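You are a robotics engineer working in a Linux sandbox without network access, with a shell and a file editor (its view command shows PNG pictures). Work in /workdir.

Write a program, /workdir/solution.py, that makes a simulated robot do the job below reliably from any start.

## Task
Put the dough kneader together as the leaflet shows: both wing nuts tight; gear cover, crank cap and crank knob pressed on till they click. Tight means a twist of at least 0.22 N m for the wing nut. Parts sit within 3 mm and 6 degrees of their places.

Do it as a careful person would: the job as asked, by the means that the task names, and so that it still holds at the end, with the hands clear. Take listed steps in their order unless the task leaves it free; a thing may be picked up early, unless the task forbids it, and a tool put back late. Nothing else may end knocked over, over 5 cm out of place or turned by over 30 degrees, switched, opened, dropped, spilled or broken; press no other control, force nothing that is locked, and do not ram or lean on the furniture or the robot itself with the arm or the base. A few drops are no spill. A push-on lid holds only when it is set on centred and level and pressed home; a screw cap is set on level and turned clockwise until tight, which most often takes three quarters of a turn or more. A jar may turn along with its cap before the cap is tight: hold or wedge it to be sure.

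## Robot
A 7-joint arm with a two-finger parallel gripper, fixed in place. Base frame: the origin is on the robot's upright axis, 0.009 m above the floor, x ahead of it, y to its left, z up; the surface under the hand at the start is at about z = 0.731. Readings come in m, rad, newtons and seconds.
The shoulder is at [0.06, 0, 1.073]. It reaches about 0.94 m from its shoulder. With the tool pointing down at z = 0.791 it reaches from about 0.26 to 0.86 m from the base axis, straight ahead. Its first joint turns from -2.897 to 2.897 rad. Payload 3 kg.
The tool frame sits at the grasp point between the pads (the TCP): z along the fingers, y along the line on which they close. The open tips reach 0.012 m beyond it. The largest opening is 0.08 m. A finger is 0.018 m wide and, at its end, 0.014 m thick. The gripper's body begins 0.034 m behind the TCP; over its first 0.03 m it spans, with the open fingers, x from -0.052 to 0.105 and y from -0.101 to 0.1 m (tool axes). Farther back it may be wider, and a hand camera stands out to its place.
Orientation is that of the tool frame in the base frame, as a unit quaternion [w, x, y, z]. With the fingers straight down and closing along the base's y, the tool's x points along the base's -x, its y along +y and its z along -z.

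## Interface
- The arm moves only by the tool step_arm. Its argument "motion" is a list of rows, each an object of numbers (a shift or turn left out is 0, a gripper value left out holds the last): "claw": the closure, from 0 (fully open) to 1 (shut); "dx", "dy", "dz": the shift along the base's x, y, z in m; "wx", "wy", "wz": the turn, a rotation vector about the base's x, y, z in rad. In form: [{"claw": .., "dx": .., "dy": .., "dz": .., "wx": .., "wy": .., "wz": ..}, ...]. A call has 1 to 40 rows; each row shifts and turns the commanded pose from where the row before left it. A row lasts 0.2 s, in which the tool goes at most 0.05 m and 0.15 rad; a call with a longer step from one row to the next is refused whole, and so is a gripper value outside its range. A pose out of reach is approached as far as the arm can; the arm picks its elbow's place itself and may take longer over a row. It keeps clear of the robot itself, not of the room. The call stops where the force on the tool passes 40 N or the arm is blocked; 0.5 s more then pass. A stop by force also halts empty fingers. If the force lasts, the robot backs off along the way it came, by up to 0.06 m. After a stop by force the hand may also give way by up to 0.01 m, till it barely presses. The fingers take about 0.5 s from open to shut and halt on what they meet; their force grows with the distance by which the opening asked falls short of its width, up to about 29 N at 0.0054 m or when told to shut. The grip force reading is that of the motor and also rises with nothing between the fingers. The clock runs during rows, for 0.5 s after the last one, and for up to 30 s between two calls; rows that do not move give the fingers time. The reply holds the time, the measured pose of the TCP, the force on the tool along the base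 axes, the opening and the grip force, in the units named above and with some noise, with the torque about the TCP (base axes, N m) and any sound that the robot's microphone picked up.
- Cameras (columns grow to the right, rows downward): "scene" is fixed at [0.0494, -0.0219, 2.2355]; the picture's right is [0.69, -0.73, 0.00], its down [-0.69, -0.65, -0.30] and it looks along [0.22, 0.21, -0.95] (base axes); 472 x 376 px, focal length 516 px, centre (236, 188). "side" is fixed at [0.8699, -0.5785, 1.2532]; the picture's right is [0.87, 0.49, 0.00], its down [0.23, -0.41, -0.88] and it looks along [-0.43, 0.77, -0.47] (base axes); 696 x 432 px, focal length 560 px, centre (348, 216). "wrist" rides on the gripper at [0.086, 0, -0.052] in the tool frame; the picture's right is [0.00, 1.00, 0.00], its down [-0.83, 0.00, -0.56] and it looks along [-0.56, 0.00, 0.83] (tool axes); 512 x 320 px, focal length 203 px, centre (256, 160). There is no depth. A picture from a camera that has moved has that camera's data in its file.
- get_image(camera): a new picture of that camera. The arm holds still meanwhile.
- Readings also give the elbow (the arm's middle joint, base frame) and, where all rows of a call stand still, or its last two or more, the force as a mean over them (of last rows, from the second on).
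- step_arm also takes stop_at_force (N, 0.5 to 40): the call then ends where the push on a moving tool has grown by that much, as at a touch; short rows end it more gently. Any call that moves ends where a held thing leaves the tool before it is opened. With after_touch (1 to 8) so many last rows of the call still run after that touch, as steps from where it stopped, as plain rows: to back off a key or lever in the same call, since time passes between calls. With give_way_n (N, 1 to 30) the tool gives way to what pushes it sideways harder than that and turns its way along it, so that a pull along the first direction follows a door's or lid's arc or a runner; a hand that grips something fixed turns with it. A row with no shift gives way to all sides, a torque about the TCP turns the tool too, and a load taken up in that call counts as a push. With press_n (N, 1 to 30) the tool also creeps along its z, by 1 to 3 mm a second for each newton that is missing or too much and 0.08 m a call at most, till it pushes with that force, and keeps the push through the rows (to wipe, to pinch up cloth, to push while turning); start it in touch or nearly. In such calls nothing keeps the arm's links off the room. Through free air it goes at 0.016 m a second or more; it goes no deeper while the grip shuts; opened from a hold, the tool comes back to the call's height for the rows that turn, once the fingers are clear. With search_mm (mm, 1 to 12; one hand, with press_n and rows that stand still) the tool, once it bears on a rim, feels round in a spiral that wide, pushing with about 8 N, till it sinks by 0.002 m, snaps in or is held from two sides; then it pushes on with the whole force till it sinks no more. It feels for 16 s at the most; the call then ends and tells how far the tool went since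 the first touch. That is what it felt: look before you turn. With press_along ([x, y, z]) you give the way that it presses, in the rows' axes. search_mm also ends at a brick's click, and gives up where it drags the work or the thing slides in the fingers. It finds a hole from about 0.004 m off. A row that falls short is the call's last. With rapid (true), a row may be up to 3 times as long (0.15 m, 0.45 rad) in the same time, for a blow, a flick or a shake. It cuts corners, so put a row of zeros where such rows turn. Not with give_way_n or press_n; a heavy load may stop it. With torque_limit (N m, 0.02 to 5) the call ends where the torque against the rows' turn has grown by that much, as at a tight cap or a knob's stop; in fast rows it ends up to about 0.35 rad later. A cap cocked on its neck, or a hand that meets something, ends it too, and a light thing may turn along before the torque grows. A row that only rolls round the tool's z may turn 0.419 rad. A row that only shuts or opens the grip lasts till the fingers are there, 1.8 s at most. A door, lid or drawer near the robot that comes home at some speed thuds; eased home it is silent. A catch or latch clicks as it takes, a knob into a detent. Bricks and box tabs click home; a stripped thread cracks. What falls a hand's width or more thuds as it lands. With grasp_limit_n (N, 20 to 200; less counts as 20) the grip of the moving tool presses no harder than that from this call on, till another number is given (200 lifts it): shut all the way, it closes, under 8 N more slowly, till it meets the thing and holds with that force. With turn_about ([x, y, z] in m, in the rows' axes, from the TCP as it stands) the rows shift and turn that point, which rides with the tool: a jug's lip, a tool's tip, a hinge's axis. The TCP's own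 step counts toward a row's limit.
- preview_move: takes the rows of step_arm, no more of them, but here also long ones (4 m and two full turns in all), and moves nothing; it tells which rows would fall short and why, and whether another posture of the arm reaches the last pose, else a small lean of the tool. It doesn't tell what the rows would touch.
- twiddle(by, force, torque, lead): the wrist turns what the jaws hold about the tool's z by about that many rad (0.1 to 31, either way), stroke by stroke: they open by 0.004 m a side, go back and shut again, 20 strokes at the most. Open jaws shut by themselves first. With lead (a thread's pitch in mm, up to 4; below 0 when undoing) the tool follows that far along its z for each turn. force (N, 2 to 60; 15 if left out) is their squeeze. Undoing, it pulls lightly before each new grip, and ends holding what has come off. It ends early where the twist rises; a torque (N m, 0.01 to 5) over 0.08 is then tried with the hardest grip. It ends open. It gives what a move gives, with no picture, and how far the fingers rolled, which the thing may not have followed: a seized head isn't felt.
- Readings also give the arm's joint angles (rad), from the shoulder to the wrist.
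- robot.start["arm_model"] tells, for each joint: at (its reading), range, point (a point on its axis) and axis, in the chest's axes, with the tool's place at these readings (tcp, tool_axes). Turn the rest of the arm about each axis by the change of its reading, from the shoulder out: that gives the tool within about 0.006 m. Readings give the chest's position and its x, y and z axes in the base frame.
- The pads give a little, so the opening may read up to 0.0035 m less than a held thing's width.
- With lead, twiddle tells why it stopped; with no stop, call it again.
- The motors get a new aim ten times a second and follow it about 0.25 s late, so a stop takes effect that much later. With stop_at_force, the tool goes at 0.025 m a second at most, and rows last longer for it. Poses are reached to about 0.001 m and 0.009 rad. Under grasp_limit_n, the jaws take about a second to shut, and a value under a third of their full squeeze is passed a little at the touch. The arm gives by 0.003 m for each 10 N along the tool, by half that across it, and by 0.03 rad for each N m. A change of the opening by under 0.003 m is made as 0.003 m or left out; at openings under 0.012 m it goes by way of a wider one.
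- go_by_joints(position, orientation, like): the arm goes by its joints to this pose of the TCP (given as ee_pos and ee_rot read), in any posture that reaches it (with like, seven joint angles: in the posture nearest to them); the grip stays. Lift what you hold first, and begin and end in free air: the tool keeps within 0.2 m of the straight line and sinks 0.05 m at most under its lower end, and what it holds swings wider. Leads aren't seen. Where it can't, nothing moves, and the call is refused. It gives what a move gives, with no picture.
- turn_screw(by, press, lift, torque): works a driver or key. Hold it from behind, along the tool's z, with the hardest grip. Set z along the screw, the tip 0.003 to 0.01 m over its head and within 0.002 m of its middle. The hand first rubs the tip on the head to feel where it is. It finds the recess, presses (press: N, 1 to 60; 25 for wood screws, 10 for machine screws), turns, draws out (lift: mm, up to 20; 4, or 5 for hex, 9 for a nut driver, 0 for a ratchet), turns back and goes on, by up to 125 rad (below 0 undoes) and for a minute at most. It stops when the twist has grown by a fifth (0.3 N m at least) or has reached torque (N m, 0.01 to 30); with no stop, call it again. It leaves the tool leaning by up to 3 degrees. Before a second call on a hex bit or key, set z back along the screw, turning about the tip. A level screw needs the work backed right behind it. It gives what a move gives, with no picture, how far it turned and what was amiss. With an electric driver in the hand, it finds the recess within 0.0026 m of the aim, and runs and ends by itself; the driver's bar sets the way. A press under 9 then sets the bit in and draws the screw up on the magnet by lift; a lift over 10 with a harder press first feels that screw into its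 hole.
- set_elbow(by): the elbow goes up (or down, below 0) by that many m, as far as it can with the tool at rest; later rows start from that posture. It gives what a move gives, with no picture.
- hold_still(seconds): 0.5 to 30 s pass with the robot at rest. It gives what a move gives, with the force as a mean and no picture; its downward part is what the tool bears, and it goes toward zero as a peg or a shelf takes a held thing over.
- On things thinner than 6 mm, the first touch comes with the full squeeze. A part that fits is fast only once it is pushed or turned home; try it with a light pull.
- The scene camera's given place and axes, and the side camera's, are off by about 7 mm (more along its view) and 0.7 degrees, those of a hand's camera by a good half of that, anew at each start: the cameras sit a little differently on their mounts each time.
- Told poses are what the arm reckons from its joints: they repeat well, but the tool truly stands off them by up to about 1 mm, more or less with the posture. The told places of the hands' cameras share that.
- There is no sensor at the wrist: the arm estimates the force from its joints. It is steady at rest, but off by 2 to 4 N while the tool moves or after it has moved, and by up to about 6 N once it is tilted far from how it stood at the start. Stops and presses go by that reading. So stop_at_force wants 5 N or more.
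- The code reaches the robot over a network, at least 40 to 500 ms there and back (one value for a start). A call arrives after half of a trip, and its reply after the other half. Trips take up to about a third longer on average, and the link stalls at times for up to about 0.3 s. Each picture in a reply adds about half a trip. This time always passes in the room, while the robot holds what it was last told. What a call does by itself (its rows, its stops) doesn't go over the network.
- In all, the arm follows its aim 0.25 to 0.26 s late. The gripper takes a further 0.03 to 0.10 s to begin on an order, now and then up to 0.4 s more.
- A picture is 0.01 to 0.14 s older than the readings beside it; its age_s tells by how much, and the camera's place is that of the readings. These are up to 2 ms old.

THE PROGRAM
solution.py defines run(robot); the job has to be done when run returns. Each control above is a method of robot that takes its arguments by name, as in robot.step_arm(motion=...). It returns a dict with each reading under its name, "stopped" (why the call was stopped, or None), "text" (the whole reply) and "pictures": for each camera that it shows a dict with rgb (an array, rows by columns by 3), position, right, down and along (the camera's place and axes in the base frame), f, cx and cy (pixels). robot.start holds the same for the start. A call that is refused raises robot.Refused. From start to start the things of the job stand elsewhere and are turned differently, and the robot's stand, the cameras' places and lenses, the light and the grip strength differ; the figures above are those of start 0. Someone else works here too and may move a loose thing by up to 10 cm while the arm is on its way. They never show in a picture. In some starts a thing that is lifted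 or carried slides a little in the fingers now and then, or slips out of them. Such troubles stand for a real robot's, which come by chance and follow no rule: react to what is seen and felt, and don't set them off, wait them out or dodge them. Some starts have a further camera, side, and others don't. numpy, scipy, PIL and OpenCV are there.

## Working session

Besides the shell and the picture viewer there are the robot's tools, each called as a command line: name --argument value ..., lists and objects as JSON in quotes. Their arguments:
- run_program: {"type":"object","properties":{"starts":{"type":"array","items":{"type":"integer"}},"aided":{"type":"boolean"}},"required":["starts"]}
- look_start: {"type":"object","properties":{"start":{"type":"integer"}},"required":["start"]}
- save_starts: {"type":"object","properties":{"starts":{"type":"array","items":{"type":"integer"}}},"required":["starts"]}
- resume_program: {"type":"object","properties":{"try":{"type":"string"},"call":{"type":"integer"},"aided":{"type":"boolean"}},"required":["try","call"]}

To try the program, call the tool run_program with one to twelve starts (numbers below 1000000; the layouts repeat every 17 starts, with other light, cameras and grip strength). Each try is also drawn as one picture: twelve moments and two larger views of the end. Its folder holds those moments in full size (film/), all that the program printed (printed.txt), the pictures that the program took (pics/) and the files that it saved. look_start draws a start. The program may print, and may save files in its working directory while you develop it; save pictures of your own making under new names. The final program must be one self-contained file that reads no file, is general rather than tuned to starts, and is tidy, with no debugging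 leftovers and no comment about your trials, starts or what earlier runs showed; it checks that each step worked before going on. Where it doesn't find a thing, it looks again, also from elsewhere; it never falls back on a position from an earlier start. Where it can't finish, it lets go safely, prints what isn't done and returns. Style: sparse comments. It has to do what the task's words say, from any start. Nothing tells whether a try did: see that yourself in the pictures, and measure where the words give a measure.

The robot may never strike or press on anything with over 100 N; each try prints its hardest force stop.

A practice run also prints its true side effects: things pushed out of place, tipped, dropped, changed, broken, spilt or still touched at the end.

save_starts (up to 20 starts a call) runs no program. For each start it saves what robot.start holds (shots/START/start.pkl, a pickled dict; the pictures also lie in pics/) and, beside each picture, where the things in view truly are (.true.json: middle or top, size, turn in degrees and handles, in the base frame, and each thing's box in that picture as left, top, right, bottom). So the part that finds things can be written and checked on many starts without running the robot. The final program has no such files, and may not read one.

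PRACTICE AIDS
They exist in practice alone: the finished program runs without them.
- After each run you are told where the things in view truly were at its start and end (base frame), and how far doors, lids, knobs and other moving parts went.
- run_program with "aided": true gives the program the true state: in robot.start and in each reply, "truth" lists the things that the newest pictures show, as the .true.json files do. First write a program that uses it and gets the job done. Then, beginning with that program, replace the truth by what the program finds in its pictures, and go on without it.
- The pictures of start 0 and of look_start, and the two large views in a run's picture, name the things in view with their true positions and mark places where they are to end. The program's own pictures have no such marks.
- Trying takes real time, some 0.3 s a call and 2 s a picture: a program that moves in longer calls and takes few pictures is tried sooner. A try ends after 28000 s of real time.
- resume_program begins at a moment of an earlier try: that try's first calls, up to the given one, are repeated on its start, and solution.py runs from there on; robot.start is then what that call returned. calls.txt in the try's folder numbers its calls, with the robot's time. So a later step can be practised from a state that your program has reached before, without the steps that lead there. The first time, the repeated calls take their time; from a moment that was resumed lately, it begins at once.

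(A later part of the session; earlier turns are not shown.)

```bash
cd /workdir; cat src/i_job.py
```

```text
# ---------------------------------------------------------------- the job

class Seat:
    """Where a part goes on the base (mm). It meets its mate at the height entry above that, is pushed
    from the height snug on and let go at the height loose. rub: the circle and turn that work it in."""

    def __init__(self, name, x, z, entry, mate, snug=1.5, loose=0.0, push=8, rub=(1.2, 0.25), clicks=False):
        self.name, self.mate, self.push, self.rub, self.clicks = name, mate, push, rub, clicks
        self.place, self.entry, self.snug, self.loose = vec(x, 0, z) * MM, entry * MM, snug * MM, loose * MM
        self.toll = 0

    def near(self, other):
        return other is not None and abs(other.place[0] - self.place[0]) < 0.05

    def ways(self):
        """Where the hand can't follow it down, a part is let go just inside its entry."""
        short = copy.copy(self)
        short.loose = max(self.loose, self.entry / 2, self.entry - 0.025)
        short.snug, short.push, short.clicks, short.toll = short.loose + 2 * MM, 0, False, 10
        return [self] if self.loose or self.name in ("bowl", "bridge") else [self, short]


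STEPS = [
    Seat("bowl", 0, DECK, 5, "base", snug=2.6, rub=(2.5, 0)),
    Seat("shaft", 0, 30, 20, "bowl"),
    Seat("blade", 0, 34, 105.5, "shaft", snug=48, loose=46, push=0, rub=(1, 0.2)),
    *[Seat("sleeve", x, DECK, POST_TOP - DECK, "base") for x in (-POST_X, POST_X)],
    Seat("bridge", 0, 125, POST_TOP - 125, "base", push=12, rub=(1.2, 0.008)),
    *[Seat("washer", x, BRIDGE_TOP, 9.6, "base", snug=8.2, loose=5.5, push=0) for x in (-POST_X, POST_X)],
    *[Seat("nut", x, 134.6, 8, "base", snug=9, loose=7.5, push=5) for x in (-POST_X, POST_X)],
    Seat("bush", 0, 125, 35, "shaft", snug=6.5, push=30),
    Seat("gear", 0, 141, 19, "shaft", rub=(0.8, 0.2)),
    Seat("pinion", PIN_X, BRIDGE_TOP, 21.5, "gear", rub=(0.6, 0.3)),
    Seat("cover", 0, BRIDGE_TOP, 19, "pinion", snug=4, push=30, rub=(1, 0.03), clicks=True),
    Seat("dripper", DRIPPER_X, 117.5, 15.5, "bridge", snug=2.5),
    Seat("rod", ROD_X, 68.3, 64.7, "bridge"),
    Seat("crank", PIN_X, 170, 20, "pinion", snug=2.5, rub=(0.8, 0.15)),
    # These two share a step. The knob goes first, as pressing it would lever the cap off.
    Seat("knob", PIN_X + CRANK_ARM, 178, 20, "crank", snug=6, push=30, clicks=True),
    Seat("cap", PIN_X, 183.5, 7, "crank", snug=3.8, push=30, clicks=True),
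]


def spiral(k):
    return 0.45 * MM * np.sqrt(k) * heading(2.4 * k)


class Job(Handler):
    reviewed = None

    def nominal(self, seat):
        return self.base.T @ pose(seat.place)

    def goals(self, seat):
        """The poses in which the part sits right, and how far its mate's top stands off them."""
        bridge, mate = self.part("bridge"), self.part(seat.mate)
        T = self.nominal(seat)
        if bridge and mate is not self.base:
            T = at_level(standing(apply(bridge.T, seat.place * (1, 0, 0)), yaw_of(bridge.T)), T[2, 3])
        offset, period = np.zeros(3), KINDS[seat.name].period or TURN / 24
        if mate is not None:
            turned = yaw_of(inv(T) @ mate.T)
            if seat.mate == "shaft":
                offset = (apply(mate.T, 0.13 * UP) - T[:3, 3]) * (1, 1, 0)
            elif seat.name == "knob":
                T = mate.T @ shift(CRANK_ARM * MM, 0, 8 * MM)
            elif seat.name in ("shaft", "crank", "cap"):
                T[:2, 3] = apply(mate.T, UP * dict(bowl=25, pinion=50, crank=17)[seat.mate] * MM)[:2]
            if seat.name in ("blade", "gear", "crank"):
                T = T @ spin(wrap(turned, TURN / 6))
            elif seat.name == "pinion":
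                T = T @ spin(-2.2 * wrap(turned, mate.kind.period))
        period = np.pi if seat.name in HEXES else period
        return [T @ spin(angle) for angle in np.arange(0, TURN - 0.01, period)], offset

    def review(self, seat, *things):
        """Looks closely at a seat and corrects the poses of the base, the bridge and these things."""
        top = apply(self.nominal(seat), UP * SHAPES[seat.name].bounds[1, 2])
        views = self.circle(top)
        shape = self.base.kind.shape
        T, edges = fit(shape, self.base.T, self.seeing(views, self.base), (3, 3, 1, 0, 0, 2), (4, 2.5, 1.5, 1, 0.7))
        if edges < 0.75:
            widely = fit(shape, T, views, (20, 20, 1, 0, 0, 9), np.geomspace(16, 0.7, 10))
            T, edges = max((T, edges), widely, key=second)
        log('  review base', show(inv(self.base.T) @ T), '%.2f' % edges)
        if edges > 0.55:
            self.move(self.base, T)
        else:
            self.locate(self.base)
            views = self.circle(apply(self.nominal(seat), UP * SHAPES[seat.name].bounds[1, 2]))
        bridge = self.part("bridge")
        if bridge:
            bridge.T, _ = fit(bridge.kind.shape, bridge.T, self.seeing(views, bridge), (1, 1, 0, 0, 0, 0.5))
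            log('  review bridge', show(inv(self.base.T) @ bridge.T))
        for thing in dict.fromkeys(things):
            if thing not in (None, self.base) and (thing is not bridge or seat.name == "bridge"):
                kind = thing.kind
                self.seeing(views, thing)
                T, thing.merit = refine(kind, thing.T, views, 3)
                T = levelled(kind, T, views)
                if kind.name == seat.name or thing.merit > 0.6 and norm((T - thing.T)[:3, 3]) < 3 * MM:
                    thing.T = keyed(kind, T, views) if kind.name == "pinion" else T
                log('  review', kind.name, show(inv(self.base.T) @ thing.T), '%.2f' % thing.merit)
        self.reviewed = seat

    def handy(self, thing, points):
        goals = [(standing(self.base.T[:3, 3] + 0.2 * UP, yaw), 0) for yaw in (0, 2, 4)]
        grasp, direct = self.choose_grasp(thing, goals, points)
        return direct and grasp.hold[2, 2] > 0.98

    def gather(self):
        """Moves the parts that will be hard to take, or are not upright, while there is room for it."""
        order = [seat.name for seat in STEPS]
        to_come = [apply(self.nominal(seat), SHAPES[seat.name].cloud) for seat in STEPS]
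        for thing in (thing for thing in self.things if thing.kind.name not in ("base", "bowl", *TIPPY)):
            turn = order.index(thing.kind.name)
            earlier = [other for other in self.things if other.kind.name in order[:turn]]
            by_then = thinned(np.vstack([self.obstacles(thing, *earlier)] + to_come[:turn]))
            for _ in range(7):
                if thing.T is None or not thing.fallen and self.handy(thing, by_then):
                    break
                try:
                    if not self.held:
                        self.locate(thing)
                        if self.handy(thing, by_then):
                            break
                        self.seize(thing, [])
                    if self.held:
                        self.put_down(thinned(np.vstack([self.obstacles()] + to_come)))
                except Trouble as trouble:
                    self.recover(trouble)

    def height(self, goal):
        return (self.arm.hand @ self.hold)[2, 3] - goal[2, 3]

    def rub(self, circle, turn, rows=24):
        """Works the part about its place under a light push."""
        centre = self.arm.aim @ self.hold
        path = [pose(heading(0.9 * k) * circle * size) @ centre @ spin(turn * size * np.sin(0.4 * k)) @ inv(self.hold)
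                for k, size in enumerate(np.sqrt(abs(np.sin(np.arange(rows + 1) * np.pi / rows))))]
        self.arm.follow(path + path[-1:] * 2, press_n=5, press_along=[0, 0, -1])

    def hover(self, seat):
        """Brings the load over its seat; gives the way of seating it and the pose to aim for."""
        arm = self.arm
        for doubtful in (True, False):
            points = self.obstacles()
            ways = [((way, goal), way.toll - 2 * (seat.name == "nut") * roll_of(goal @ inv(self.hold))
                     + self.strain(points, shift(z=way.loose) @ goal @ inv(self.hold), arm.width + 0.01))
                    for way in seat.ways() for goal in self.goals(seat)[0]]
            way, goal = min(ways, key=second)[0]
            self.travel(shift(z=seat.entry + 0.025) @ goal @ inv(self.hold))
            if self.in_place(self.part("bridge") or self.base, self.track()) or not doubtful:
                return way, goal
            self.review(seat, self.part(seat.mate))

    def insert(self, seat, goal):
        """Lowers the part onto its seat, feeling round where it catches."""
        arm, offset = self.arm, self.goals(seat)[1]

        def aimed(height, miss=np.zeros(3)):
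            lead = offset * ramp(height, seat.entry - 0.022, seat.entry - 0.006)
            return pose(miss + lead) @ goal @ shift(z=height) @ inv(self.hold)

        tips = np.outer((1, -1), (POST_X * MM * (seat.name == "bridge"), 0, 0))
        arm.settle(aimed(seat.entry + 3 * MM), apply(self.hold, tips))
        self.track()
        arm.settle(aimed(seat.entry + 3 * MM), apply(self.hold, tips))
        log('  settled', show(inv(goal) @ arm.hand @ self.hold), offset * 1000)
        centre, misses, deepest = np.zeros(3), 0, seat.entry
        for _ in range(9):
            heights = [self.height(goal)]
            while heights[-1] > seat.loose - 2 * MM:
                heights.append(heights[-1] - (5 if seat.loose + 0.01 < heights[-1] < seat.entry - 0.018 else 2) * MM)
            miss = centre + spiral(misses)
            arm.follow([aimed(max(z, seat.loose - 2 * MM), miss) for z in heights + heights[-1:]], stop_at_force=7)
            log('  lower', _, show(inv(goal) @ arm.hand @ self.hold), arm.force, extra(arm)[:40])
            if self.height(goal) > seat.snug and misses % 2 == 0:
                self.rub(seat.rub[0] * MM * (1 + misses / 12), seat.rub[1])
                log('  rub', show(inv(goal) @ arm.hand @ self.hold), arm.force, extra(arm))
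            elif seat.push > 20 and 0 < self.height(goal) - seat.snug < 2.5 * MM:
                arm.press(18)
                log('  firm', show(inv(goal) @ arm.hand @ self.hold), arm.force, extra(arm))
            if self.height(goal) < seat.snug or misses % 2 == 1:
                self.track()
            if self.height(goal) < seat.snug or arm.clicked:
                return
            misses += 1
            if self.height(goal) < deepest - 3 * MM:
                centre, misses, deepest = miss, 0, self.height(goal)
            lifted = self.height(goal) + 2 * MM
            arm.follow([aimed(lifted, miss)] * 2 + [aimed(lifted, centre + spiral(misses))] * 2)
        arm.line(aimed(seat.entry + 0.02), 5 * MM)
        raise Trouble(f"the {seat.name} does not go in")

    def push_home(self, seat, goal):
        arm = self.arm
        if seat.name == "bridge":
            self.rub(seat.rub[0] * MM, seat.rub[1])
        elif seat.name in ("gear", "crank"):
            askew = wrap(yaw_of(inv(self.base.T) @ arm.hand @ self.hold), np.pi)
            arm.line(arm.aim @ self.hold @ spin(-askew) @ inv(self.hold), torque_limit=0.5)
        for force in (12, 18, 24, 30) if seat.push > 20 else [seat.push]:
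            if force and not arm.clicked and (seat.clicks or force < 13 or self.height(goal) > 0.5 * MM):
                arm.press(force)
                log('  press', force, show(inv(goal) @ arm.hand @ self.hold), arm.force, extra(arm))

    def thumb(self, thing, opening=0.0):
        """Presses on the top of a part with the fingertips; True if it clicks."""
        arm, points = self.arm, self.obstacles(thing)
        place = vec(*apply(thing.T, UP * thing.kind.shape.bounds[1, 2])[:2], thing.top[2] + 17 * MM)
        hand = min((standing(place, yaw_of(self.base.T) + k * TURN / 4) for k in range(4)),
                   key=lambda T: self.strain(points, T, opening))
        self.travel(shift(z=0.025) @ hand, opening)
        arm.clicked = False
        arm.settle(hand)
        arm.rise(-0.01, 2 * MM, stop_at_force=7)
        for force in (16, 24, 30, 30):
            if not arm.clicked:
                arm.press(force, 10)
                log('  thumb', force, show(inv(hand) @ arm.hand), arm.force, extra(arm))
        arm.ease()
        arm.withdraw(0.04)
        return arm.clicked

    def align_crank(self):
        """Pressing turns the crank a little; the fingers close in on its knob to bring it back in line."""
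        arm, knob, seat = self.arm, self.part("knob"), STEPS[-2]
        for _ in range(3):
            self.review(seat, knob)
            place = apply(self.nominal(seat), UP * 27 * MM)
            if abs(apply(inv(self.base.T), knob.middle)[1]) < 1.2 * MM:
                return
            hand = min((standing(place, yaw_of(self.base.T) + yaw) for yaw in (0, np.pi)),
                       key=lambda T: self.strain(self.obstacles(), T, 0.06))
            self.travel(shift(z=0.03) @ hand, 0.06)
            arm.settle(hand)
            for opening in (44, 39, 34, 30.5, 26.5, 50):
                arm.jaws(opening * MM)
            arm.withdraw(0.04)

    def reseat(self):
        """After a pop, presses the clipped parts till one of them clicks."""
        for _ in range(3):
            if self.arm.popped:
                self.arm.popped = False
                if not any(self.thumb(thing) for thing in map(self.part, ("cap", "cover", "knob")) if thing):
                    print("A pop was heard, but nothing clicked when pressed again.")

    def watch_nut(self, nut, seat):
        """The height of the nut above its seat."""
        bridge, view = self.part("bridge"), self.arm.look()
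        T, _ = fit(bridge.kind.shape, bridge.T, self.seeing([view], bridge), (1, 1, 0, 0, 0, 0.5))
        self.move(self.base, T @ inv(bridge.T) @ self.base.T)
        self.seeing([view], nut)
        nut.T, edges = max((fit(nut.kind.shape, shift(z=z * MM) @ nut.T @ spin(angle), [view], (0.2, 0.2, 2, 0, 0, 20))
                            for z in (0, -1) for angle in np.arange(10) * np.pi / 10), key=second)
        log('   nut', show(inv(self.nominal(seat)) @ nut.T), '%.2f' % edges)
        if edges < 0.3:
            raise Trouble("the nut came off its post")
        return nut.T[2, 3] - self.nominal(seat)[2, 3]

    def roll(self, angle, step, **options):
        count = int(np.ceil(abs(angle) / step))
        path = [self.arm.aim @ spin(angle * min(k / count, 1)) for k in range(1, count + 2)]
        return self.arm.follow(path, **options)

    def tighten(self, seat):
        """Starts the held nut, spins it down by its wings and twists it tight."""
        arm, nut = self.arm, self.held
        self.roll(STROKE[1] + 0.1 - roll_of(arm.aim), 0.14, press_n=5)
        nut.T, nut.fitted = at_level(self.nominal(seat), (arm.hand @ self.hold)[2, 3]), True
        self.held, arm.loaded = None, False
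        for _ in range(30):
            arm.follow([arm.hand] * 2, 0.05)
            self.roll(2.2 - roll_of(arm.aim), 0.4, rapid=True)
            gap = self.watch_nut(nut, seat)
            roll = STROKE[0] - (STROKE[0] - roll_of(nut.T) + 0.2) % np.pi
            hand = standing(nut.T[:3, 3] + 15 * MM * UP, bearing(nut.T[:3, 3]) + roll)
            arm.follow(swing(arm.aim, hand, 0.005, 0.4) + [hand] * 2, rapid=True)
            arm.trust(0.6)
            angle = max(STROKE[1] - roll, -np.pi - 0.4)
            if gap > 1.2 * MM:
                arm.follow([hand] * 2, 0.019)
                self.roll(angle, 0.4, rapid=True, torque_limit=0.45)
            else:
                arm.follow([hand] * 4, 0)
                if not self.roll(angle, 0.1, torque_limit=0.4):
                    self.roll(-0.12, 0.04)
                twist = arm.torque[2]
                log('   twist', arm.torque, arm.force, extra(arm))
                arm.jaws(0.05)
                log('   open', arm.torque)
                if twist - arm.torque[2] > 0.33:
                    nut.T = standing(nut.T[:3, 3], yaw_of(arm.hand) + 0.45)
                    return arm.rise(0.03)
        arm.rise(0.03)
        raise Lost("the nut does not get tight")

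    def recover(self, trouble):
        """Notes where a load was lost."""
        log('TROUBLE', trouble, extra(self.arm))
        if isinstance(trouble, Lost):
            raise trouble
        print(f"Setback: {trouble}.")
        thing = self.held
        if thing and not self.arm.loaded:
            thing.T, self.held = self.arm.hand @ self.hold, None
            thing.T, thing.merit, thing.fallen = self.grounded(thing), 0, True
            thing.leads = [(self.nominal(seat), 1) for seat in STEPS if seat.name == thing.kind.name
                           and norm((self.nominal(seat) - thing.T)[:2, 3]) < 0.015]
            self.arm.line(reachable(shift(z=0.04) @ self.arm.aim))
        self.reviewed = None

    def attempt(self, seat, thing, following):
        if not seat.near(self.reviewed):
            self.review(seat, self.part(seat.mate))
        if not self.held:
            self.fetch(thing, [(shift(z=way.loose) @ goal, way.toll)
                               for way in seat.ways() for goal in self.goals(seat)[0]])
        way, goal = self.hover(seat)
        self.arm.clicked = False
        self.insert(way, goal)
        self.push_home(way, goal)
        if seat.name == "nut":
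            self.tighten(seat)
        else:
            self.let_go()
            thing.leads, thing.T, thing.fitted = [(thing.T, 1)], goal, True
        if seat.clicks and not self.arm.clicked:
            self.thumb(thing)
        self.review(seat, thing, self.part(following.mate) if seat.near(following) else None)
        if seat.name == "bush" and (thing.T - goal)[2, 3] > 1.2 * MM:
            self.thumb(thing, 0.016)
            self.review(seat, thing, self.part(seat.mate))
        seen = self.sits_right(seat, thing)
        if not (self.arm.clicked if seat.clicks else seen or seat.name == "nut"):
            raise Trouble(f"the {seat.name} does not sit right")

    def sits_right(self, seat, thing):
        """The crank is judged at its hub, since its arm sags within the play of the pinion."""
        spot, cloud = thing.kind.middle, thing.kind.shape.cloud
        if seat.name == "crank":
            spot, cloud = np.zeros(3), cloud[norm(cloud) < 0.022]
        miss = apply(thing.T, spot) - apply(self.goals(seat)[0][0], spot)
        cant = norm(np.cross(tilt_of(inv(thing.T)), cloud - spot)).max()
        log('  PLACED', seat.name, miss * 1000, np.degrees(norm(tilt_of(thing.T))), thing.merit)
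        return thing.merit > 0.5 and max(norm(miss), cant) < 3 * MM

    def mount(self, seat, following=None):
        """A part that will not go in is set down now and then, for a fresh grip."""
        thing = self.part(seat.name, fitted=False)
        for setbacks in range(9):
            try:
                if self.held and setbacks in (3, 6):
                    self.put_down(self.obstacles())
                return self.attempt(seat, thing, following)
            except Trouble as trouble:
                thing.fallen, thing.fitted = thing.fallen or thing.fitted, False
                self.recover(trouble)
        raise Lost(f"the {seat.name} could not be fitted")

    def retire(self):
        """Sets down what is still held and takes the hand clear."""
        if self.held and self.arm.loaded:
            self.put_down(self.obstacles())
        self.arm.line(reachable(shift(z=0.06) @ self.arm.aim))


def run(robot):
    job, to_do = Job(robot), list(STEPS)
    try:
        job.survey()
        log(save_state(job, 'survey'))
        job.gather()
        while to_do:
            log('STEP', len(STEPS) - len(to_do), to_do[0].name, save_state(job, len(STEPS) - len(to_do) - 1))
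            job.mount(*to_do[:2])
            job.reseat()
            to_do.pop(0)
        log('STEP 19 align', save_state(job, 18))
        job.align_crank()
        job.reseat()
    except (Trouble, robot.Refused) as trouble:
        print(f"Stopped: {trouble}.")
        log('FAILED\n', trouble)
    with contextlib.suppress(Trouble, robot.Refused):
        job.retire()
    print("Not fitted: " + ", ".join(seat.name for seat in to_do) if to_do else "The kneader is put together.")
    log('' if to_do else 'ALL DONE')
```

```bash
cd /workdir; cat src/e_find.py; cat dev/harness.py tmp/res.py tmp/full.py
```

```text
# ---------------------------------------------------------------- searching pictures

def ramp(values, low, high):
    return np.clip((values - low) / (high - low), 0, 1)


def level_grid(frame, xs, ys, cell):
    x, y = np.meshgrid(np.arange(*xs, cell), np.arange(*ys, cell))
    return apply(frame, np.dstack([x, y, 0 * x])).astype(np.float32)


def hue_of(view):
    """How warm, how yellow and how light each pixel is."""
    r, g, b = cv2.split(np.log(cv2.GaussianBlur(view.rgb, (0, 0), 0.6) + np.float32(8)))
    light = np.maximum(np.maximum(r, g), b) - np.median(g[::4, ::4])
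    return cv2.merge([r - g - view.cast[0], g - b - view.cast[1], light])


def cast_of(view):
    """The colour cast of a picture, as the grey fingers show it."""
    inner = np.s_[3:-14, 3:-3]
    return np.median(hue_of(view)[inner][view.free[inner] == 0, :2], 0) - np.float32((0.01, 0.06))


def tint_map(view, tint):
    """From 0 to 1 for each pixel: how well its colour agrees with the tint."""
    if tint not in view.tints:
        warm, yellow, light = cv2.split(hue_of(view))
        if tint == "red":
            agrees = ramp(warm - yellow, 0.15, 0.35) * ramp(warm, 0.2, 0.45)
        elif tint == "brass":
            agrees = ramp(yellow - warm, 0.15, 0.35) * ramp(yellow, 0.3, 0.5)
        elif tint == "blue":
            agrees = ramp(-yellow, 0.05, 0.25) * ramp(-warm, 0.15, 0.35)
        elif tint == "black":
            agrees = ramp(-light, -0.3, 0.5) * ramp(-np.hypot(warm - 0.06, yellow - 0.06) - 0.2 * light, -0.24, -0.1)
        elif tint == "edgy":
            steepness = np.sqrt(sum(((slope * SLOPE_UNIT) ** 2).sum(-1) for slope in view.slopes))
            agrees = ramp(cv2.GaussianBlur(steepness.clip(0, 20), (0, 0), 2.2), 2, 8)
        else:
            agrees = ramp(-np.hypot(warm - 0.06, 0.7 * (yellow - 0.08)), -0.22, -0.1)
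            darkest = -0.3 if tint == "white" else -1
            agrees = 0.3 + 0.7 * agrees if tint == "steel" else agrees * ramp(light, darkest, 0.2)
        view.tints[tint] = (agrees * 255).astype(np.uint8)
    return view.tints[tint] / np.float32(255)


def silhouette(view, placed):
    mask = np.zeros_like(view.free)
    for shape, T in placed:
        faces = apply(T, shape.faces)
        ahead = (apply(inv(view.camera), faces)[..., 2] > 0.02).all(1)
        for face in np.round(view.project(faces[ahead]) * 8).astype(np.int32):
            cv2.fillConvexPoly(mask, face, 255, cv2.LINE_8, 3)
    return mask


def worth(view, points):
    """How well the view shows these places: near and steep is best."""
    way = view.camera[:3, 3] - points
    return (sample(view.free, view.project(points)) == 255) * np.maximum(way[..., 2], 0) / norm(way) ** 3


def best_views(views, kind, place, count):
    around = place + at_height(polygon(kind.span, 6), 0)
    merits = [worth(view, np.r_[around, [place]]).sum() for view in views]
    return [views[k] for k in np.argsort(merits)[::-1][:count] if merits[k] > 0]


def ridges(image, half):
    """What belongs to straight lines that are longer than twice half."""
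    strokes = [cv2.line(np.zeros((2 * half + 1,) * 2, np.uint8), half - end, half + end, 1)
               for end in np.round(polygon(half, 32)[:16]).astype(int)]
    return np.max([cv2.morphologyEx(image, cv2.MORPH_OPEN, stroke) for stroke in strokes], 0)


def likely_places(kind, views, grid, rest=np.eye(4)):
    """The places of a level grid above which the kind's tint shows in all views, best first, and how well."""
    cell, heights = norm(grid[0, 1] - grid[0, 0]), apply(rest, kind.spots)[:, 2] + kind.floors.mean()
    total, weights = np.zeros((2, len(heights)) + grid.shape[:2])
    for view in views:
        agrees, unexplained = tint_map(view, kind.tint), view.unexplained()
        if kind.tint in ("white", "silver", "steel", "black") and kind.blob < 25 * MM:
            agrees = agrees * tint_map(view, "edgy")
        for k, height in enumerate(heights):
            uv = view.project(grid + UP * height)
            known = sample(unexplained, uv) < 128
            weight = worth(view, grid + UP * height) * np.where(known, 0.2, 1)
            share = cv2.GaussianBlur(sample(agrees, uv) * ~known, (0, 0), 0.5 * kind.blob / cell)
            total[k] += weight * np.sqrt(share)
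            weights[k] += weight
    shares = (total / (weights + 3)) ** 2
    blobs = [share - cv2.GaussianBlur(share, (0, 0), 1.5 * kind.span / cell) for share in shares]
    merit = np.prod(np.maximum(blobs, 0), 0) ** (1 / len(heights))
    merit -= ridges(merit.astype(np.float32), int(max(1.6 * kind.size, 0.022) / cell))
    peaks = (merit == maximum_filter(merit, int(2 * kind.blob / cell) + 3)) & (merit > 0.01)
    peaks &= norm(grid[..., :2] - SHOULDER[:2]) < 0.97
    order = np.argsort(-merit[peaks])
    return grid[peaks][order], merit[peaks][order]


def edge_maps(view, low, high, slop):
    """For eight directions: whether an edge lies within slop pixels, in a window of the picture."""
    gx, gy = (slope[low[1]:high[1], low[0]:high[0]] * SLOPE_UNIT for slope in view.slopes)
    xx, xy, yy = ((a * b).sum(-1) for a, b in ((gx, gx), (gx, gy), (gy, gy)))
    maps = []
    for angle in np.arange(8) * np.pi / 8:
        c, s = np.float32(heading(angle)[:2])
        across = xx * c * c + 2 * xy * c * s + yy * s * s
        quality = across / (4 * (xx + yy) - 3 * across + 16)
        maps.append(cv2.GaussianBlur(cv2.dilate(quality, np.ones((2 * int(slop) + 1,) * 2)), (0, 0), 0.4 + slop / 2))
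    maps = np.array(maps)
    return maps - 0.5 * maps.mean(0)


def scan(kind, poses, shifts, views, slop):
    """Tries every pose at every shift and gives each pose at its best shift, best first."""
    totals, counts = np.zeros((len(poses), len(shifts))), np.full(len(poses), 8.0)
    middle = apply(poses[0], kind.middle)
    room = box_corners(middle + shifts.min(0) - kind.size, middle + shifts.max(0) + kind.size)
    for view in views:
        corners = np.clip(view.project(room), 0, view.free.shape[::-1]).astype(int)
        low, high = corners.min(0), corners.max(0)
        if (high - low).min() < 6:
            continue
        maps = edge_maps(view, low, high, slop * view.f / norm(view.camera[:3, 3] - middle))
        for k, T in enumerate(poses):
            line = Outline(kind.shape, T, view, most=140)
            if len(line.points) > 5:
                _, normals, weight = line.draw(T)
                ways = np.round(np.arctan2(normals[:, 1], normals[:, 0]) * 8 / np.pi).astype(int) % 8
                uv = view.project(apply(T, line.points) + shifts[:, None])
                uv = np.clip(uv - low + 0.5, 0, high - low - 1).astype(int)
                totals[k] += maps[ways, uv[..., 1], uv[..., 0]] @ weight
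                counts[k] += weight.sum()
    return [pose(shifts[totals[k].argmax()]) @ poses[k] for k in np.argsort(-totals.max(1) / counts)]


def tint_share(kind, T, views):
    masks = [(silhouette(view, [(kind.shape, T)]) & view.free) > 0 for view in views]
    return sum(tint_map(view, kind.tint)[mask].sum() for view, mask in zip(views, masks)) / (np.sum(masks) + 1)


def merit_of(kind, T, views):
    """Near 1 where the pictures show this kind at T."""
    lines = outlines(kind.shape, T, views)
    chance = np.median([match(lines, T, aside) for aside in polygon(24, 6)])
    edges = (match(lines, T) - 0.6 * chance) / kind.typical * ramp(sum(line.share for line in lines), 0, 0.5)
    askew = min(abs(norm(tilt_of(T)) - norm(tilt_of(rest))) for rest in kind.rests)
    posture = ramp(askew, 1.3, 0.35) * (1 if T[2, 2] > 0.9 else 0.92)
    return edges * posture * ramp(tint_share(kind, T, views), -0.2, 0.35)


def evidence(kind, T, views):
    """Grows with every edge that the pose explains and shrinks with every one that it makes up."""
    return sum(np.dot(line.support(T, 0), (1, -0.3)) for line in outlines(kind.shape, T, views))


def refine(kind, T, views, blur):
    about = pose(apply(T, kind.middle))
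    rough, tries = np.geomspace(blur, 1.5, 2 + int(blur / 2)), []
    for tilt, bonus in ((0, 0.02), (15, 0)):
        moved, _ = fit(kind.shape, T, views, (15, 15, 9, tilt, tilt, 15), rough, about)
        moved, edges = fit(kind.shape, moved, views, (4, 4, 3, tilt / 3, tilt / 3, 9), (1.5, 1, 0.7, 0.7), about)
        tries.append((moved, edges + bonus))
    T, _ = max(tries, key=second)
    return T, merit_of(kind, T, views)


def identify(kind, place, views, rest):
    """The best pose of the kind, resting in that way near a place on the table, and its merit."""
    rest = pose(-apply(rest, kind.middle) * (1, 1, 0)) @ rest
    views = best_views(views, kind, place + apply(rest, kind.middle), 4)
    span = norm(apply(rest, kind.shape.cloud)[:, :2]).max()
    step = max(span / 14, 1.3 * MM)
    period = kind.period if abs(rest[2, 2]) > 0.999 else TURN
    turns = max(1, int(np.ceil(period * span / step / 2.5)))
    poses = [standing(place, k * period / turns) @ rest for k in range(turns)]
    across = np.arange(-10, 11) * step
    shifts = np.array([(x, y, z) for x in across for y in across for z in kind.floors])
    best = scan(kind, poses, shifts, views, step / 2)[:2]
    return max((refine(kind, T, views, 2 + step / 2 / MM) for T in best), key=second)


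def levelled(kind, T, views):
    """The pose in close views; a tilt that is too small to be seen counts as none."""
    T, _ = fit(kind.shape, T, views, (2, 2, 2, 3, 3, 3 if kind.period else 0), (1.5, 1, 0.7, 0.7))
    if norm(tilt_of(T)) * kind.size > 0.7 * MM:
        return T
    level = standing(apply(T, kind.middle), yaw_of(T)) @ pose(-kind.middle)
    return fit(kind.shape, level, views, (1, 1, 1, 0, 0, 3 if kind.period else 0), (1, 0.7))[0]


def keyed(kind, T, views):
    """Turns a toothed wheel by whole teeth till its hexagon agrees."""
    shape = HEXES[kind.name]
    tries = [fit(shape, T @ spin(angle), views, (0.2, 0.2, 0.2, 0, 0, 15)) for angle in np.arange(4) * TURN / 24]
    seen = yaw_of(inv(T) @ max(tries, key=second)[0])
    log('   keyed', np.degrees(wrap(seen - np.arange(0, 3.1, kind.period), TURN / 6)), np.array([m for _, m in tries]))
    return T @ spin(min(np.arange(0, 3.1, kind.period), key=lambda angle: abs(wrap(seen - angle, TURN / 6))))


def depth_in(mask):
    return cv2.distanceTransform(mask.astype(np.uint8), cv2.DIST_L2, 3) * Ground.CELL


def opened(mask, r):
    """The mask without what is narrower than a disc of radius r."""
    return mask & (depth_in(depth_in(mask) < r) < 1.4 * r)


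class Ground:
    """A map round the base: bare table, wooden boards and foreign things such as the leaflet."""
    CELL, BOARD = 3 * MM, 8 * MM

    def __init__(self, frame):
        self.grid = level_grid(frame, (-0.62, 0.66), (-0.26, 0.46), self.CELL)
        self.frame = standing(self.grid[0, 0], yaw_of(frame))
        self.behind = apply(inv(frame), self.grid)[..., 1] > 0
        self.mess = self.inland = self.boards = self.foreign = np.zeros_like(self.behind)
        self.fence = np.zeros((0, 3))

    def chart(self, views):
        uvs = [view.project(self.grid) for view in views]
        weights = np.array([worth(view, self.grid) for view in views])
        seen = weights.any(0)
        weights *= [sample(view.unexplained(), uv) == 255 for view, uv in zip(views, uvs)]
        weights /= weights.sum(0) + 1e-6
        hues = np.array([sample(hue_of(view), uv)[..., :2] for view, uv in zip(views, uvs)])
        means = (hues * weights[..., None]).sum(0)[weights.any(0)]
        warm, yellow = np.moveaxis(hues - np.median(means[means[:, 0] < np.quantile(means[:, 0], 0.4)], 0), -1, 0)
        bare = (weights * ((abs(warm - yellow) < 0.19) & (abs(warm) < 0.19))).sum(0)
        wood = (weights * ((abs(warm - 0.48) < 0.22) & (abs(yellow - 0.26) < 0.16))).sum(0)
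        self.foreign = opened((bare + wood < 0.3) & (weights.any(0) | ~seen), 0.03) & self.behind
        off_table, off_wood = ~opened(bare > 0.4, 0.006), ~opened(wood > 0.4, 0.006)
        self.boards = (depth_in(off_wood) < depth_in(off_table)) & ~opened(off_wood, 0.05)
        outline = cv2.convexHull(cv2.findNonZero(np.uint8(opened(bare > 0.4, 0.012))))
        self.inland = depth_in(np.pad(cv2.fillConvexPoly(np.zeros(bare.shape, np.uint8), outline, 1), 1))[1:-1, 1:-1]
        edges = sum(weight * sample(tint_map(view, "edgy"), uv) for view, uv, weight in zip(views, uvs, weights))
        self.mess = edges + ramp(bare + wood, 0.6, 0) + 0.15 * self.boards + 9 * np.exp(-self.inland / 0.008)
        heights = np.minimum(3 * depth_in(self.foreign), 0.25)
        rim = self.foreign & (heights < 0.25)
        self.fence = (self.grid + heights[..., None] * UP)[::2, ::4][rim[::2, ::4]]

    def at(self, layer, points):
        cells = np.round(apply(inv(self.frame), points)[..., 1::-1] / self.CELL).astype(int)
        return layer[tuple(np.moveaxis(np.clip(cells, 0, np.array(layer.shape) - 1), -1, 0))]

    def floor(self, points):
        return self.frame[2, 3] + self.BOARD * self.at(self.boards, points)


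# ======== development harness
import pickle as _pk, time as _tm, re as _re, os as _os, resource as _rs
np.set_printoptions(precision=2,suppress=True,linewidth=200)
_LOG=open('log.txt','w')
def log(*a): print(*a,file=_LOG,flush=True)
def show(T): return f"{T[:3,3]*1000} yaw {np.degrees(yaw_of(T)):.1f} tilt {np.degrees(tilt_of(T)[:2]).round(1)}"
def extra(a): return ' | '.join(l for l in a.text.split('\n') if l.split(':')[0] not in ('t','ee_pos','ee_rot','ft_force','mean force','ft_torque','grip_width','grasp_force','joint angles','elbow','chest position','chest axes','stops so far') and not l.startswith('joints allow'))
class Spy:
    def __init__(s,robot,n=0): s._r=robot;s.start=robot.start;s.Refused=robot.Refused;s.n=n;s.p=0;s.f=open('texts.txt','w')
    def __getattr__(s,name):
        fn=getattr(s._r,name)
        def call(**kw):
            o=fn(**kw);s.n+=1;s.p+=name=='get_image'
            print('#',s.n,name,{k:(len(v) if k=='motion' else v) for k,v in kw.items()},'\n',o.get('text'),file=s.f,flush=True)
            for l in o.get('text','').split('\n'):
                if 'sound' in l or 'heard' in l: log('   SOUND',s.n,l)
            return o
        return call
def save_state(b,tag):
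    n=b.arm.robot.n
    d={k:v for k,v in vars(b).items() if k in ('table','stations','props')}
    _pk.dump(dict(**(dict(ground=vars(b.ground)) if tag=='survey' else {}),n=n,d=d,seat=b.arm.seat,aim=b.arm.aim,things=[{k:v for k,v in vars(t).items() if k!='kind'} for t in b.things]),open(f'state_{tag}.pkl','wb'))
    log('== state',tag,'call',n,'pic',b.arm.robot.p,'t',b.arm.reply['t'],'cpu %.0f'%_tm.process_time(),'MB',_rs.getrusage(0).ru_maxrss//1024,_tm.strftime('%H:%M:%S'))
def load_state(robot,run,tag,first=None):
    d=_pk.load(open(f'/workdir/runs/{run}/state_{tag}.pkl','rb'));b=Job(Spy(robot,d['n']));b.arm.seat[:]=d['seat'];b.arm.aim=d['aim']
    b.ground=Ground(np.eye(4));vars(b.ground).update(_pk.load(open(f'/workdir/runs/{first or run}/state_survey.pkl','rb'))['ground']);vars(b).update(d['d'])
    for t,v in zip(b.things,d['things']): vars(t).update(v)
    return b
def steps(b,first=0,last=99):
    for k in range(first,min(last+1,len(STEPS))):
        log('STEP',k,STEPS[k].name);b.mount(*STEPS[k:k+2]);save_state(b,k)
def run(robot):
    b=load_state(robot,'054_start143',1);a=b.arm;a.aim=a.hand
    def rep(tag): print(tag,a.hand[:3,3].round(3),'roll %.2f'%roll_of(a.hand),np.round(a.joints,2),a.elbow.round(3),extra(a))
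    rep('start')
    p=b.part('blade',False).top+0.13*UP
    T=standing(p,bearing(p)+0.8)
    def prev(tag,path):
        rows,_=a.rows(path);print(tag,robot.preview_move(motion=rows[:40])['text'][:500])
    prev('direct',swing(a.aim,T,0.06,0.3))
    prev('fine',swing(a.aim,T,0.002,0.07))
    a.read(robot.set_elbow(by=-0.1));a.aim=a.hand;rep('elbow down')
    prev('direct',swing(a.aim,T,0.06,0.3))
    a.read(robot.set_elbow(by=0.3));a.aim=a.hand;rep('elbow up')
    q=Rotation.from_matrix((T@FLIP)[:3,:3]).as_quat()
    try:
        a.read(robot.go_by_joints(position=list(map(float,T[:3,3])),orientation=list(map(float,np.roll(q,1)))));a.aim=a.hand;rep('gbj')
    except robot.Refused as e: print('refused',e)
_run=run
def run(robot):
    try: _run(Spy(robot))
    except Exception:
        import traceback;log('FAILED',traceback.format_exc())
```

```bash
cd /workdir; ls runs | tail -8; grep -n -A70 "STEP 14" runs/056_start58/log.txt | cut -c1-220 | head -130; grep -n -i "dripper" src/c_parts.py src/b_shapes.py
```

```text
053_start147
053_start148
054_start143
055_start143
056_start140
056_start143
056_start24
056_start58
353:STEP 14 dripper None
354-  review base [ 0.47 -0.02 -0.84] yaw -0.4 tilt [0. 0.] 0.90
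355-  review bridge [  0.19  -0.01 124.63] yaw -0.1 tilt [-0.3  0.1]
356-  closeup dripper [-0.73  0.66 -1.55] yaw 10.4 tilt [ 0. -0.] 1.04
357-  grasp dripper -2.1 [  0.    0.  -46.5] yaw -133.8 tilt [ 0. -0.] cost 0.0 roll 0.41 lean 2 w 35 True
358-   go round out of reach, approached as far as the arm can: row 11 (row 11: the arm would meet the robot's body; short by 0.006 m and 0.0 rad) [1.976, -0.042, -0.082, 2.978, 0.038, 0.236, -0.45]
359-   went round  [1.892, -0.752, -0.005, 2.765, 0.007, 1.154, -0.421]
360-   travel stopped out of reach, approached as far as the arm can: row 18 (row 18: the arm would meet the robot's body; short by 0.008 m and 0.0 rad) [0.25 0.05 7.76] yaw -0.1 tilt [0.2 0.1] [2.368, -0.021, -0.483, 2.
361-  in place dripper [-0.2   0.19  0.12] yaw -0.0 tilt [0. 0.] 1.16
362-  blocked [ 0.18  0.12 32.36] yaw -0.1 tilt [0.2 0.1] out of reach, approached as far as the arm can: row 1 (row 1: the arm would meet the robot's body; short by 0.003 m and 0.0 rad)
363-TROUBLE something is in the way of the fingers out of reach, approached as far as the arm can: row 1 (row 1: the arm would meet the robot's body; short by 0.008 m and 0.0 rad)
364-  review base [-0.02 -0.08 -0.58] yaw 0.2 tilt [0. 0.] 0.89
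365-  review bridge [  0.31   0.17 124.63] yaw -0.3 tilt [-0.3  0.1]
366-  closeup dripper [-0.16  0.03 -0.19] yaw -1.4 tilt [0. 0.] 1.03
367-  grasp dripper -1.7 [  0.    0.  -46.5] yaw -71.5 tilt [ 0. -0.] cost 0.0 roll -0.70 lean 2 w 35 True
368-   go round out of reach, approached as far as the arm can: row 7 (row 7: the arm would meet the robot's body; short by 0.006 m and 0.0 rad) [1.901, -0.044, -0.003, 2.974, 0.031, 0.251, 0.675]
369-   went round  [2.337, -0.808, -0.41, 2.751, -0.305, 1.204, 0.976]
370-   travel stopped out of reach, approached as far as the arm can: row 18 (row 18: the arm would meet the robot's body; short by 0.007 m and 0.0 rad) [0.21 0.03 7.78] yaw 0.0 tilt [0.2 0.3] [2.562, -0.021, -0.682, 2.9
371-  in place dripper [ 0.    0.2  -0.01] yaw 0.0 tilt [ 0. -0.] 1.19
372-  blocked [ 0.15 -0.1  32.27] yaw 0.0 tilt [0.2 0.3] out of reach, approached as far as the arm can: row 1 (row 1: the arm would meet the robot's body; short by 0.004 m and 0.0 rad)
373-TROUBLE something is in the way of the fingers out of reach, approached as far as the arm can: row 1 (row 1: the arm would meet the robot's body; short by 0.008 m and 0.0 rad)
374-  review base [ 0.28 -0.05 -0.58] yaw 0.1 tilt [0. 0.] 0.91
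375-  review bridge [  0.22   0.24 124.63] yaw -0.4 tilt [-0.3  0.1]
376-  closeup dripper [ 0.19 -0.15  0.06] yaw -3.9 tilt [-0.   0.1] 1.02
377-  grasp dripper -1.1 [  0.    0.  -46.5] yaw -177.6 tilt [ 0. -0.] cost 0.0 roll 1.08 lean 2 w 35 True
378-   go round out of reach, approached as far as the arm can: row 15 (row 15: the arm would meet the robot's body; short by 0.007 m and 0.0 rad) [2.241, -0.016, -0.354, 2.972, -0.002, 0.222, -1.082]
379-   went round  [2.267, -0.792, -0.353, 2.758, -0.257, 1.187, -0.853]
380-   travel stopped out of reach, approached as far as the arm can: row 18 (row 18: the arm would meet the robot's body; short by 0.007 m and 0.0 rad) [0.7  0.21 6.8 ] yaw -0.0 tilt [0.2 0. ] [2.417, -0.017, -0.532, 2.
381-  in place dripper [-0.15 -0.22  0.03] yaw -0.0 tilt [ 0. -0.] 1.14
382-  blocked [ 0.47  0.38 31.4 ] yaw -0.1 tilt [0.2 0. ] out of reach, approached as far as the arm can: row 1 (row 1: the arm would meet the robot's body; short by 0.003 m and 0.0 rad)
383-TROUBLE something is in the way of the fingers out of reach, approached as far as the arm can: row 1 (row 1: the arm would meet the robot's body; short by 0.007 m and 0.0 rad)
384-  review base [-0.02 -0.12 -0.36] yaw 0.1 tilt [0. 0.] 0.91
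385-  review bridge [  0.36   0.17 124.63] yaw -0.4 tilt [-0.3  0.1]
386-  closeup dripper [ 0.12  0.37 -0.5 ] yaw 4.7 tilt [ 0.  -0.2] 1.04
387-  grasp dripper 2.6 [  0.   -0.  -46.5] yaw -109.2 tilt [ 0. -0.] cost 0.0 roll -0.03 lean 2 w 35 True
388-   tight [-0.71  0.19 17.21] yaw 0.0 tilt [ 0. -0.]
389-   travel stopped out of reach, approached as far as the arm can: row 4 (row 4: the arm would meet the robot's body; short by 0.003 m and 0.0 rad) [-0.08 -0.4   7.27] yaw 0.1 tilt [-0.   0.1] [2.211, -0.014, -0.321, 
390-  in place dripper [-0.26 -0.1   0.17] yaw -0.0 tilt [0. 0.] 1.18
391-  blocked [-0.17 -0.37 31.76] yaw 0.1 tilt [-0.   0.1] out of reach, approached as far as the arm can: row 1 (row 1: the arm would meet the robot's body; short by 0.004 m and 0.0 rad)
392-TROUBLE something is in the way of the fingers out of reach, approached as far as the arm can: row 1 (row 1: the arm would meet the robot's body; short by 0.007 m and 0.0 rad)
393-  review base [-0.02  0.19 -0.5 ] yaw -0.2 tilt [0. 0.] 0.89
394-  review bridge [  0.39  -0.05 124.63] yaw -0.3 tilt [-0.3  0.1]
395-  closeup dripper [-0.12 -0.1   0.25] yaw -2.8 tilt [-0.   0.1] 1.03
396-  grasp dripper 32.4 [-24.43  -0.   -37.61] yaw 169.5 tilt [ 0. 40.] cost 5.2 roll 1.34 lean 40 w 35 True
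397-   tight [10.85  0.76 12.93] yaw 0.0 tilt [0. 0.]
398-  in place dripper [-0.36 -0.59  0.24] yaw -0.0 tilt [ 0. -0.] 0.93
399-  closed 10.0 0.034 [ 1.8 -2.5  2.9] [ 0.06 -0.12  0.29] yaw 0.1 tilt [ 0.1 -0. ]
400-   track [ 0.13 -0.74  0.63] yaw 0.0 tilt [-1.   0.8] [0.75 0.75 0.75 0.29 0.75 0.75] 0.034
401-   track [ 0.07 -0.27  0.56] yaw 0.0 tilt [-0.4  0.5] [0.78 0.78 0.78 0.42 0.78 0.78] 0.034
402-  in place bridge [-0.09 -0.66  0.02] yaw -0.2 tilt [ 0. -0.] 0.23
403-  review base [-0.2  -0.28  0.03] yaw 0.1 tilt [0. 0.] 0.88
404-  review bridge [  0.46   0.13 124.63] yaw -0.3 tilt [-0.3  0.1]
405-   track [ 0.06 -0.25  0.55] yaw -0.0 tilt [-0.4  0.5] [0.79 0.78 0.79 0.43 0.79 0.79] 0.034
406-  in place bridge [-0.1  -0.54  0.  ] yaw -0.1 tilt [0. 0.] 0.25
407-   track [ 0.12 -0.07  0.63] yaw 0.0 tilt [-0.4  0. ] [0.7  0.7  0.69 0.5  0.7  0.7 ] 0.034
408-  settled [ 0.05 -0.3  18.64] yaw 0.1 tilt [-0.   0.1] [0. 0. 0.]
409-  lower 0 [-0.29  0.77  2.44] yaw 0.1 tilt [-0.   0.1] [ 0.5 -1.8  3.5] stopped in row 12: the force on the tool
410-   track [0.02 0.11 1.23] yaw -0.0 tilt [ 0.  -0.1] [0.75 0.75 0.75 0.38 0.75 0.75] 0.0337
411-  lower 1 [ 0.09 -0.03  2.32] yaw -0.1 tilt [-0.  -0.1] [-0.2 -1.3  3.8] stopped in row 6: the force on the tool 
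412-   track [-0.    0.12  1.33] yaw -0.0 tilt [ 0.1 -0.1] [0.75 0.75 0.75 0.39 0.75 0.75] 0.0337
413-  lower 2 [-0.18  0.25  2.1 ] yaw -0.0 tilt [-0.1  0.1] [-0.9 -1.5  3.4] stopped in row 6: the force on the tool 
414-   track [-0.07  0.24  1.34] yaw 0.0 tilt [0.1 0.1] [0.79 0.79 0.79 0.37 0.79 0.79] 0.0337
415-  press 8 [0.09 0.13 2.05] yaw 0.1 tilt [-0.2 -0. ] [-0.8 -2.1  6.3] 
416-  review base [-0.01  0.26 -0.3 ] yaw 0.0 tilt [0. 0.] 0.91
417-  review bridge [  0.49  -0.39 124.63] yaw -0.2 tilt [-0.3  0.1]
418-  review dripper [ 74.59   0.52 120.64] yaw -18.8 tilt [0. 0.] 1.01
419-  PLACED dripper [-1.6   1.57  3.14] 5.727230778593877e-08 1.011003313156634
420-TROUBLE the dripper does not sit right 
421-  review base [-0.21 -0.25 -0.24] yaw -0.1 tilt [0. 0.] 0.90
422-  review bridge [  0.58  -0.66 124.63] yaw 0.0 tilt [-0.3  0.1]
423-  closeup dripper [-0.09  0.03 -0.06] yaw -1.1 tilt [ 0. -0.] 1.00
src/c_parts.py:1:POST_X, PIN_X, ROD_X, DRIPPER_X, CRANK_ARM = 120, 33, -56, 76, 64
src/c_parts.py:21:    for x, r in ((-POST_X, 4.6), (ROD_X, 4.5), (0, 10), (DRIPPER_X, 6), (POST_X, 4.6)):
src/c_parts.py:82:    dripper=Shape(1).lathe((3.4, 0), (4.4, 4, 0), (4.4, 17.5), (17, 17.5), (17.5, 44), (16.3, 44), (16, 19, 0),
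src/c_parts.py:92:             dripper=Shape(9).lathe((12, 0), (12, 15)), rod=Shape(9).lathe((12, 0), (12, 45)),
src/c_parts.py:137:    Kind("dripper", "blue", 0.78, 0, [(0, 32, 14)], (0, 8, 16)),
```

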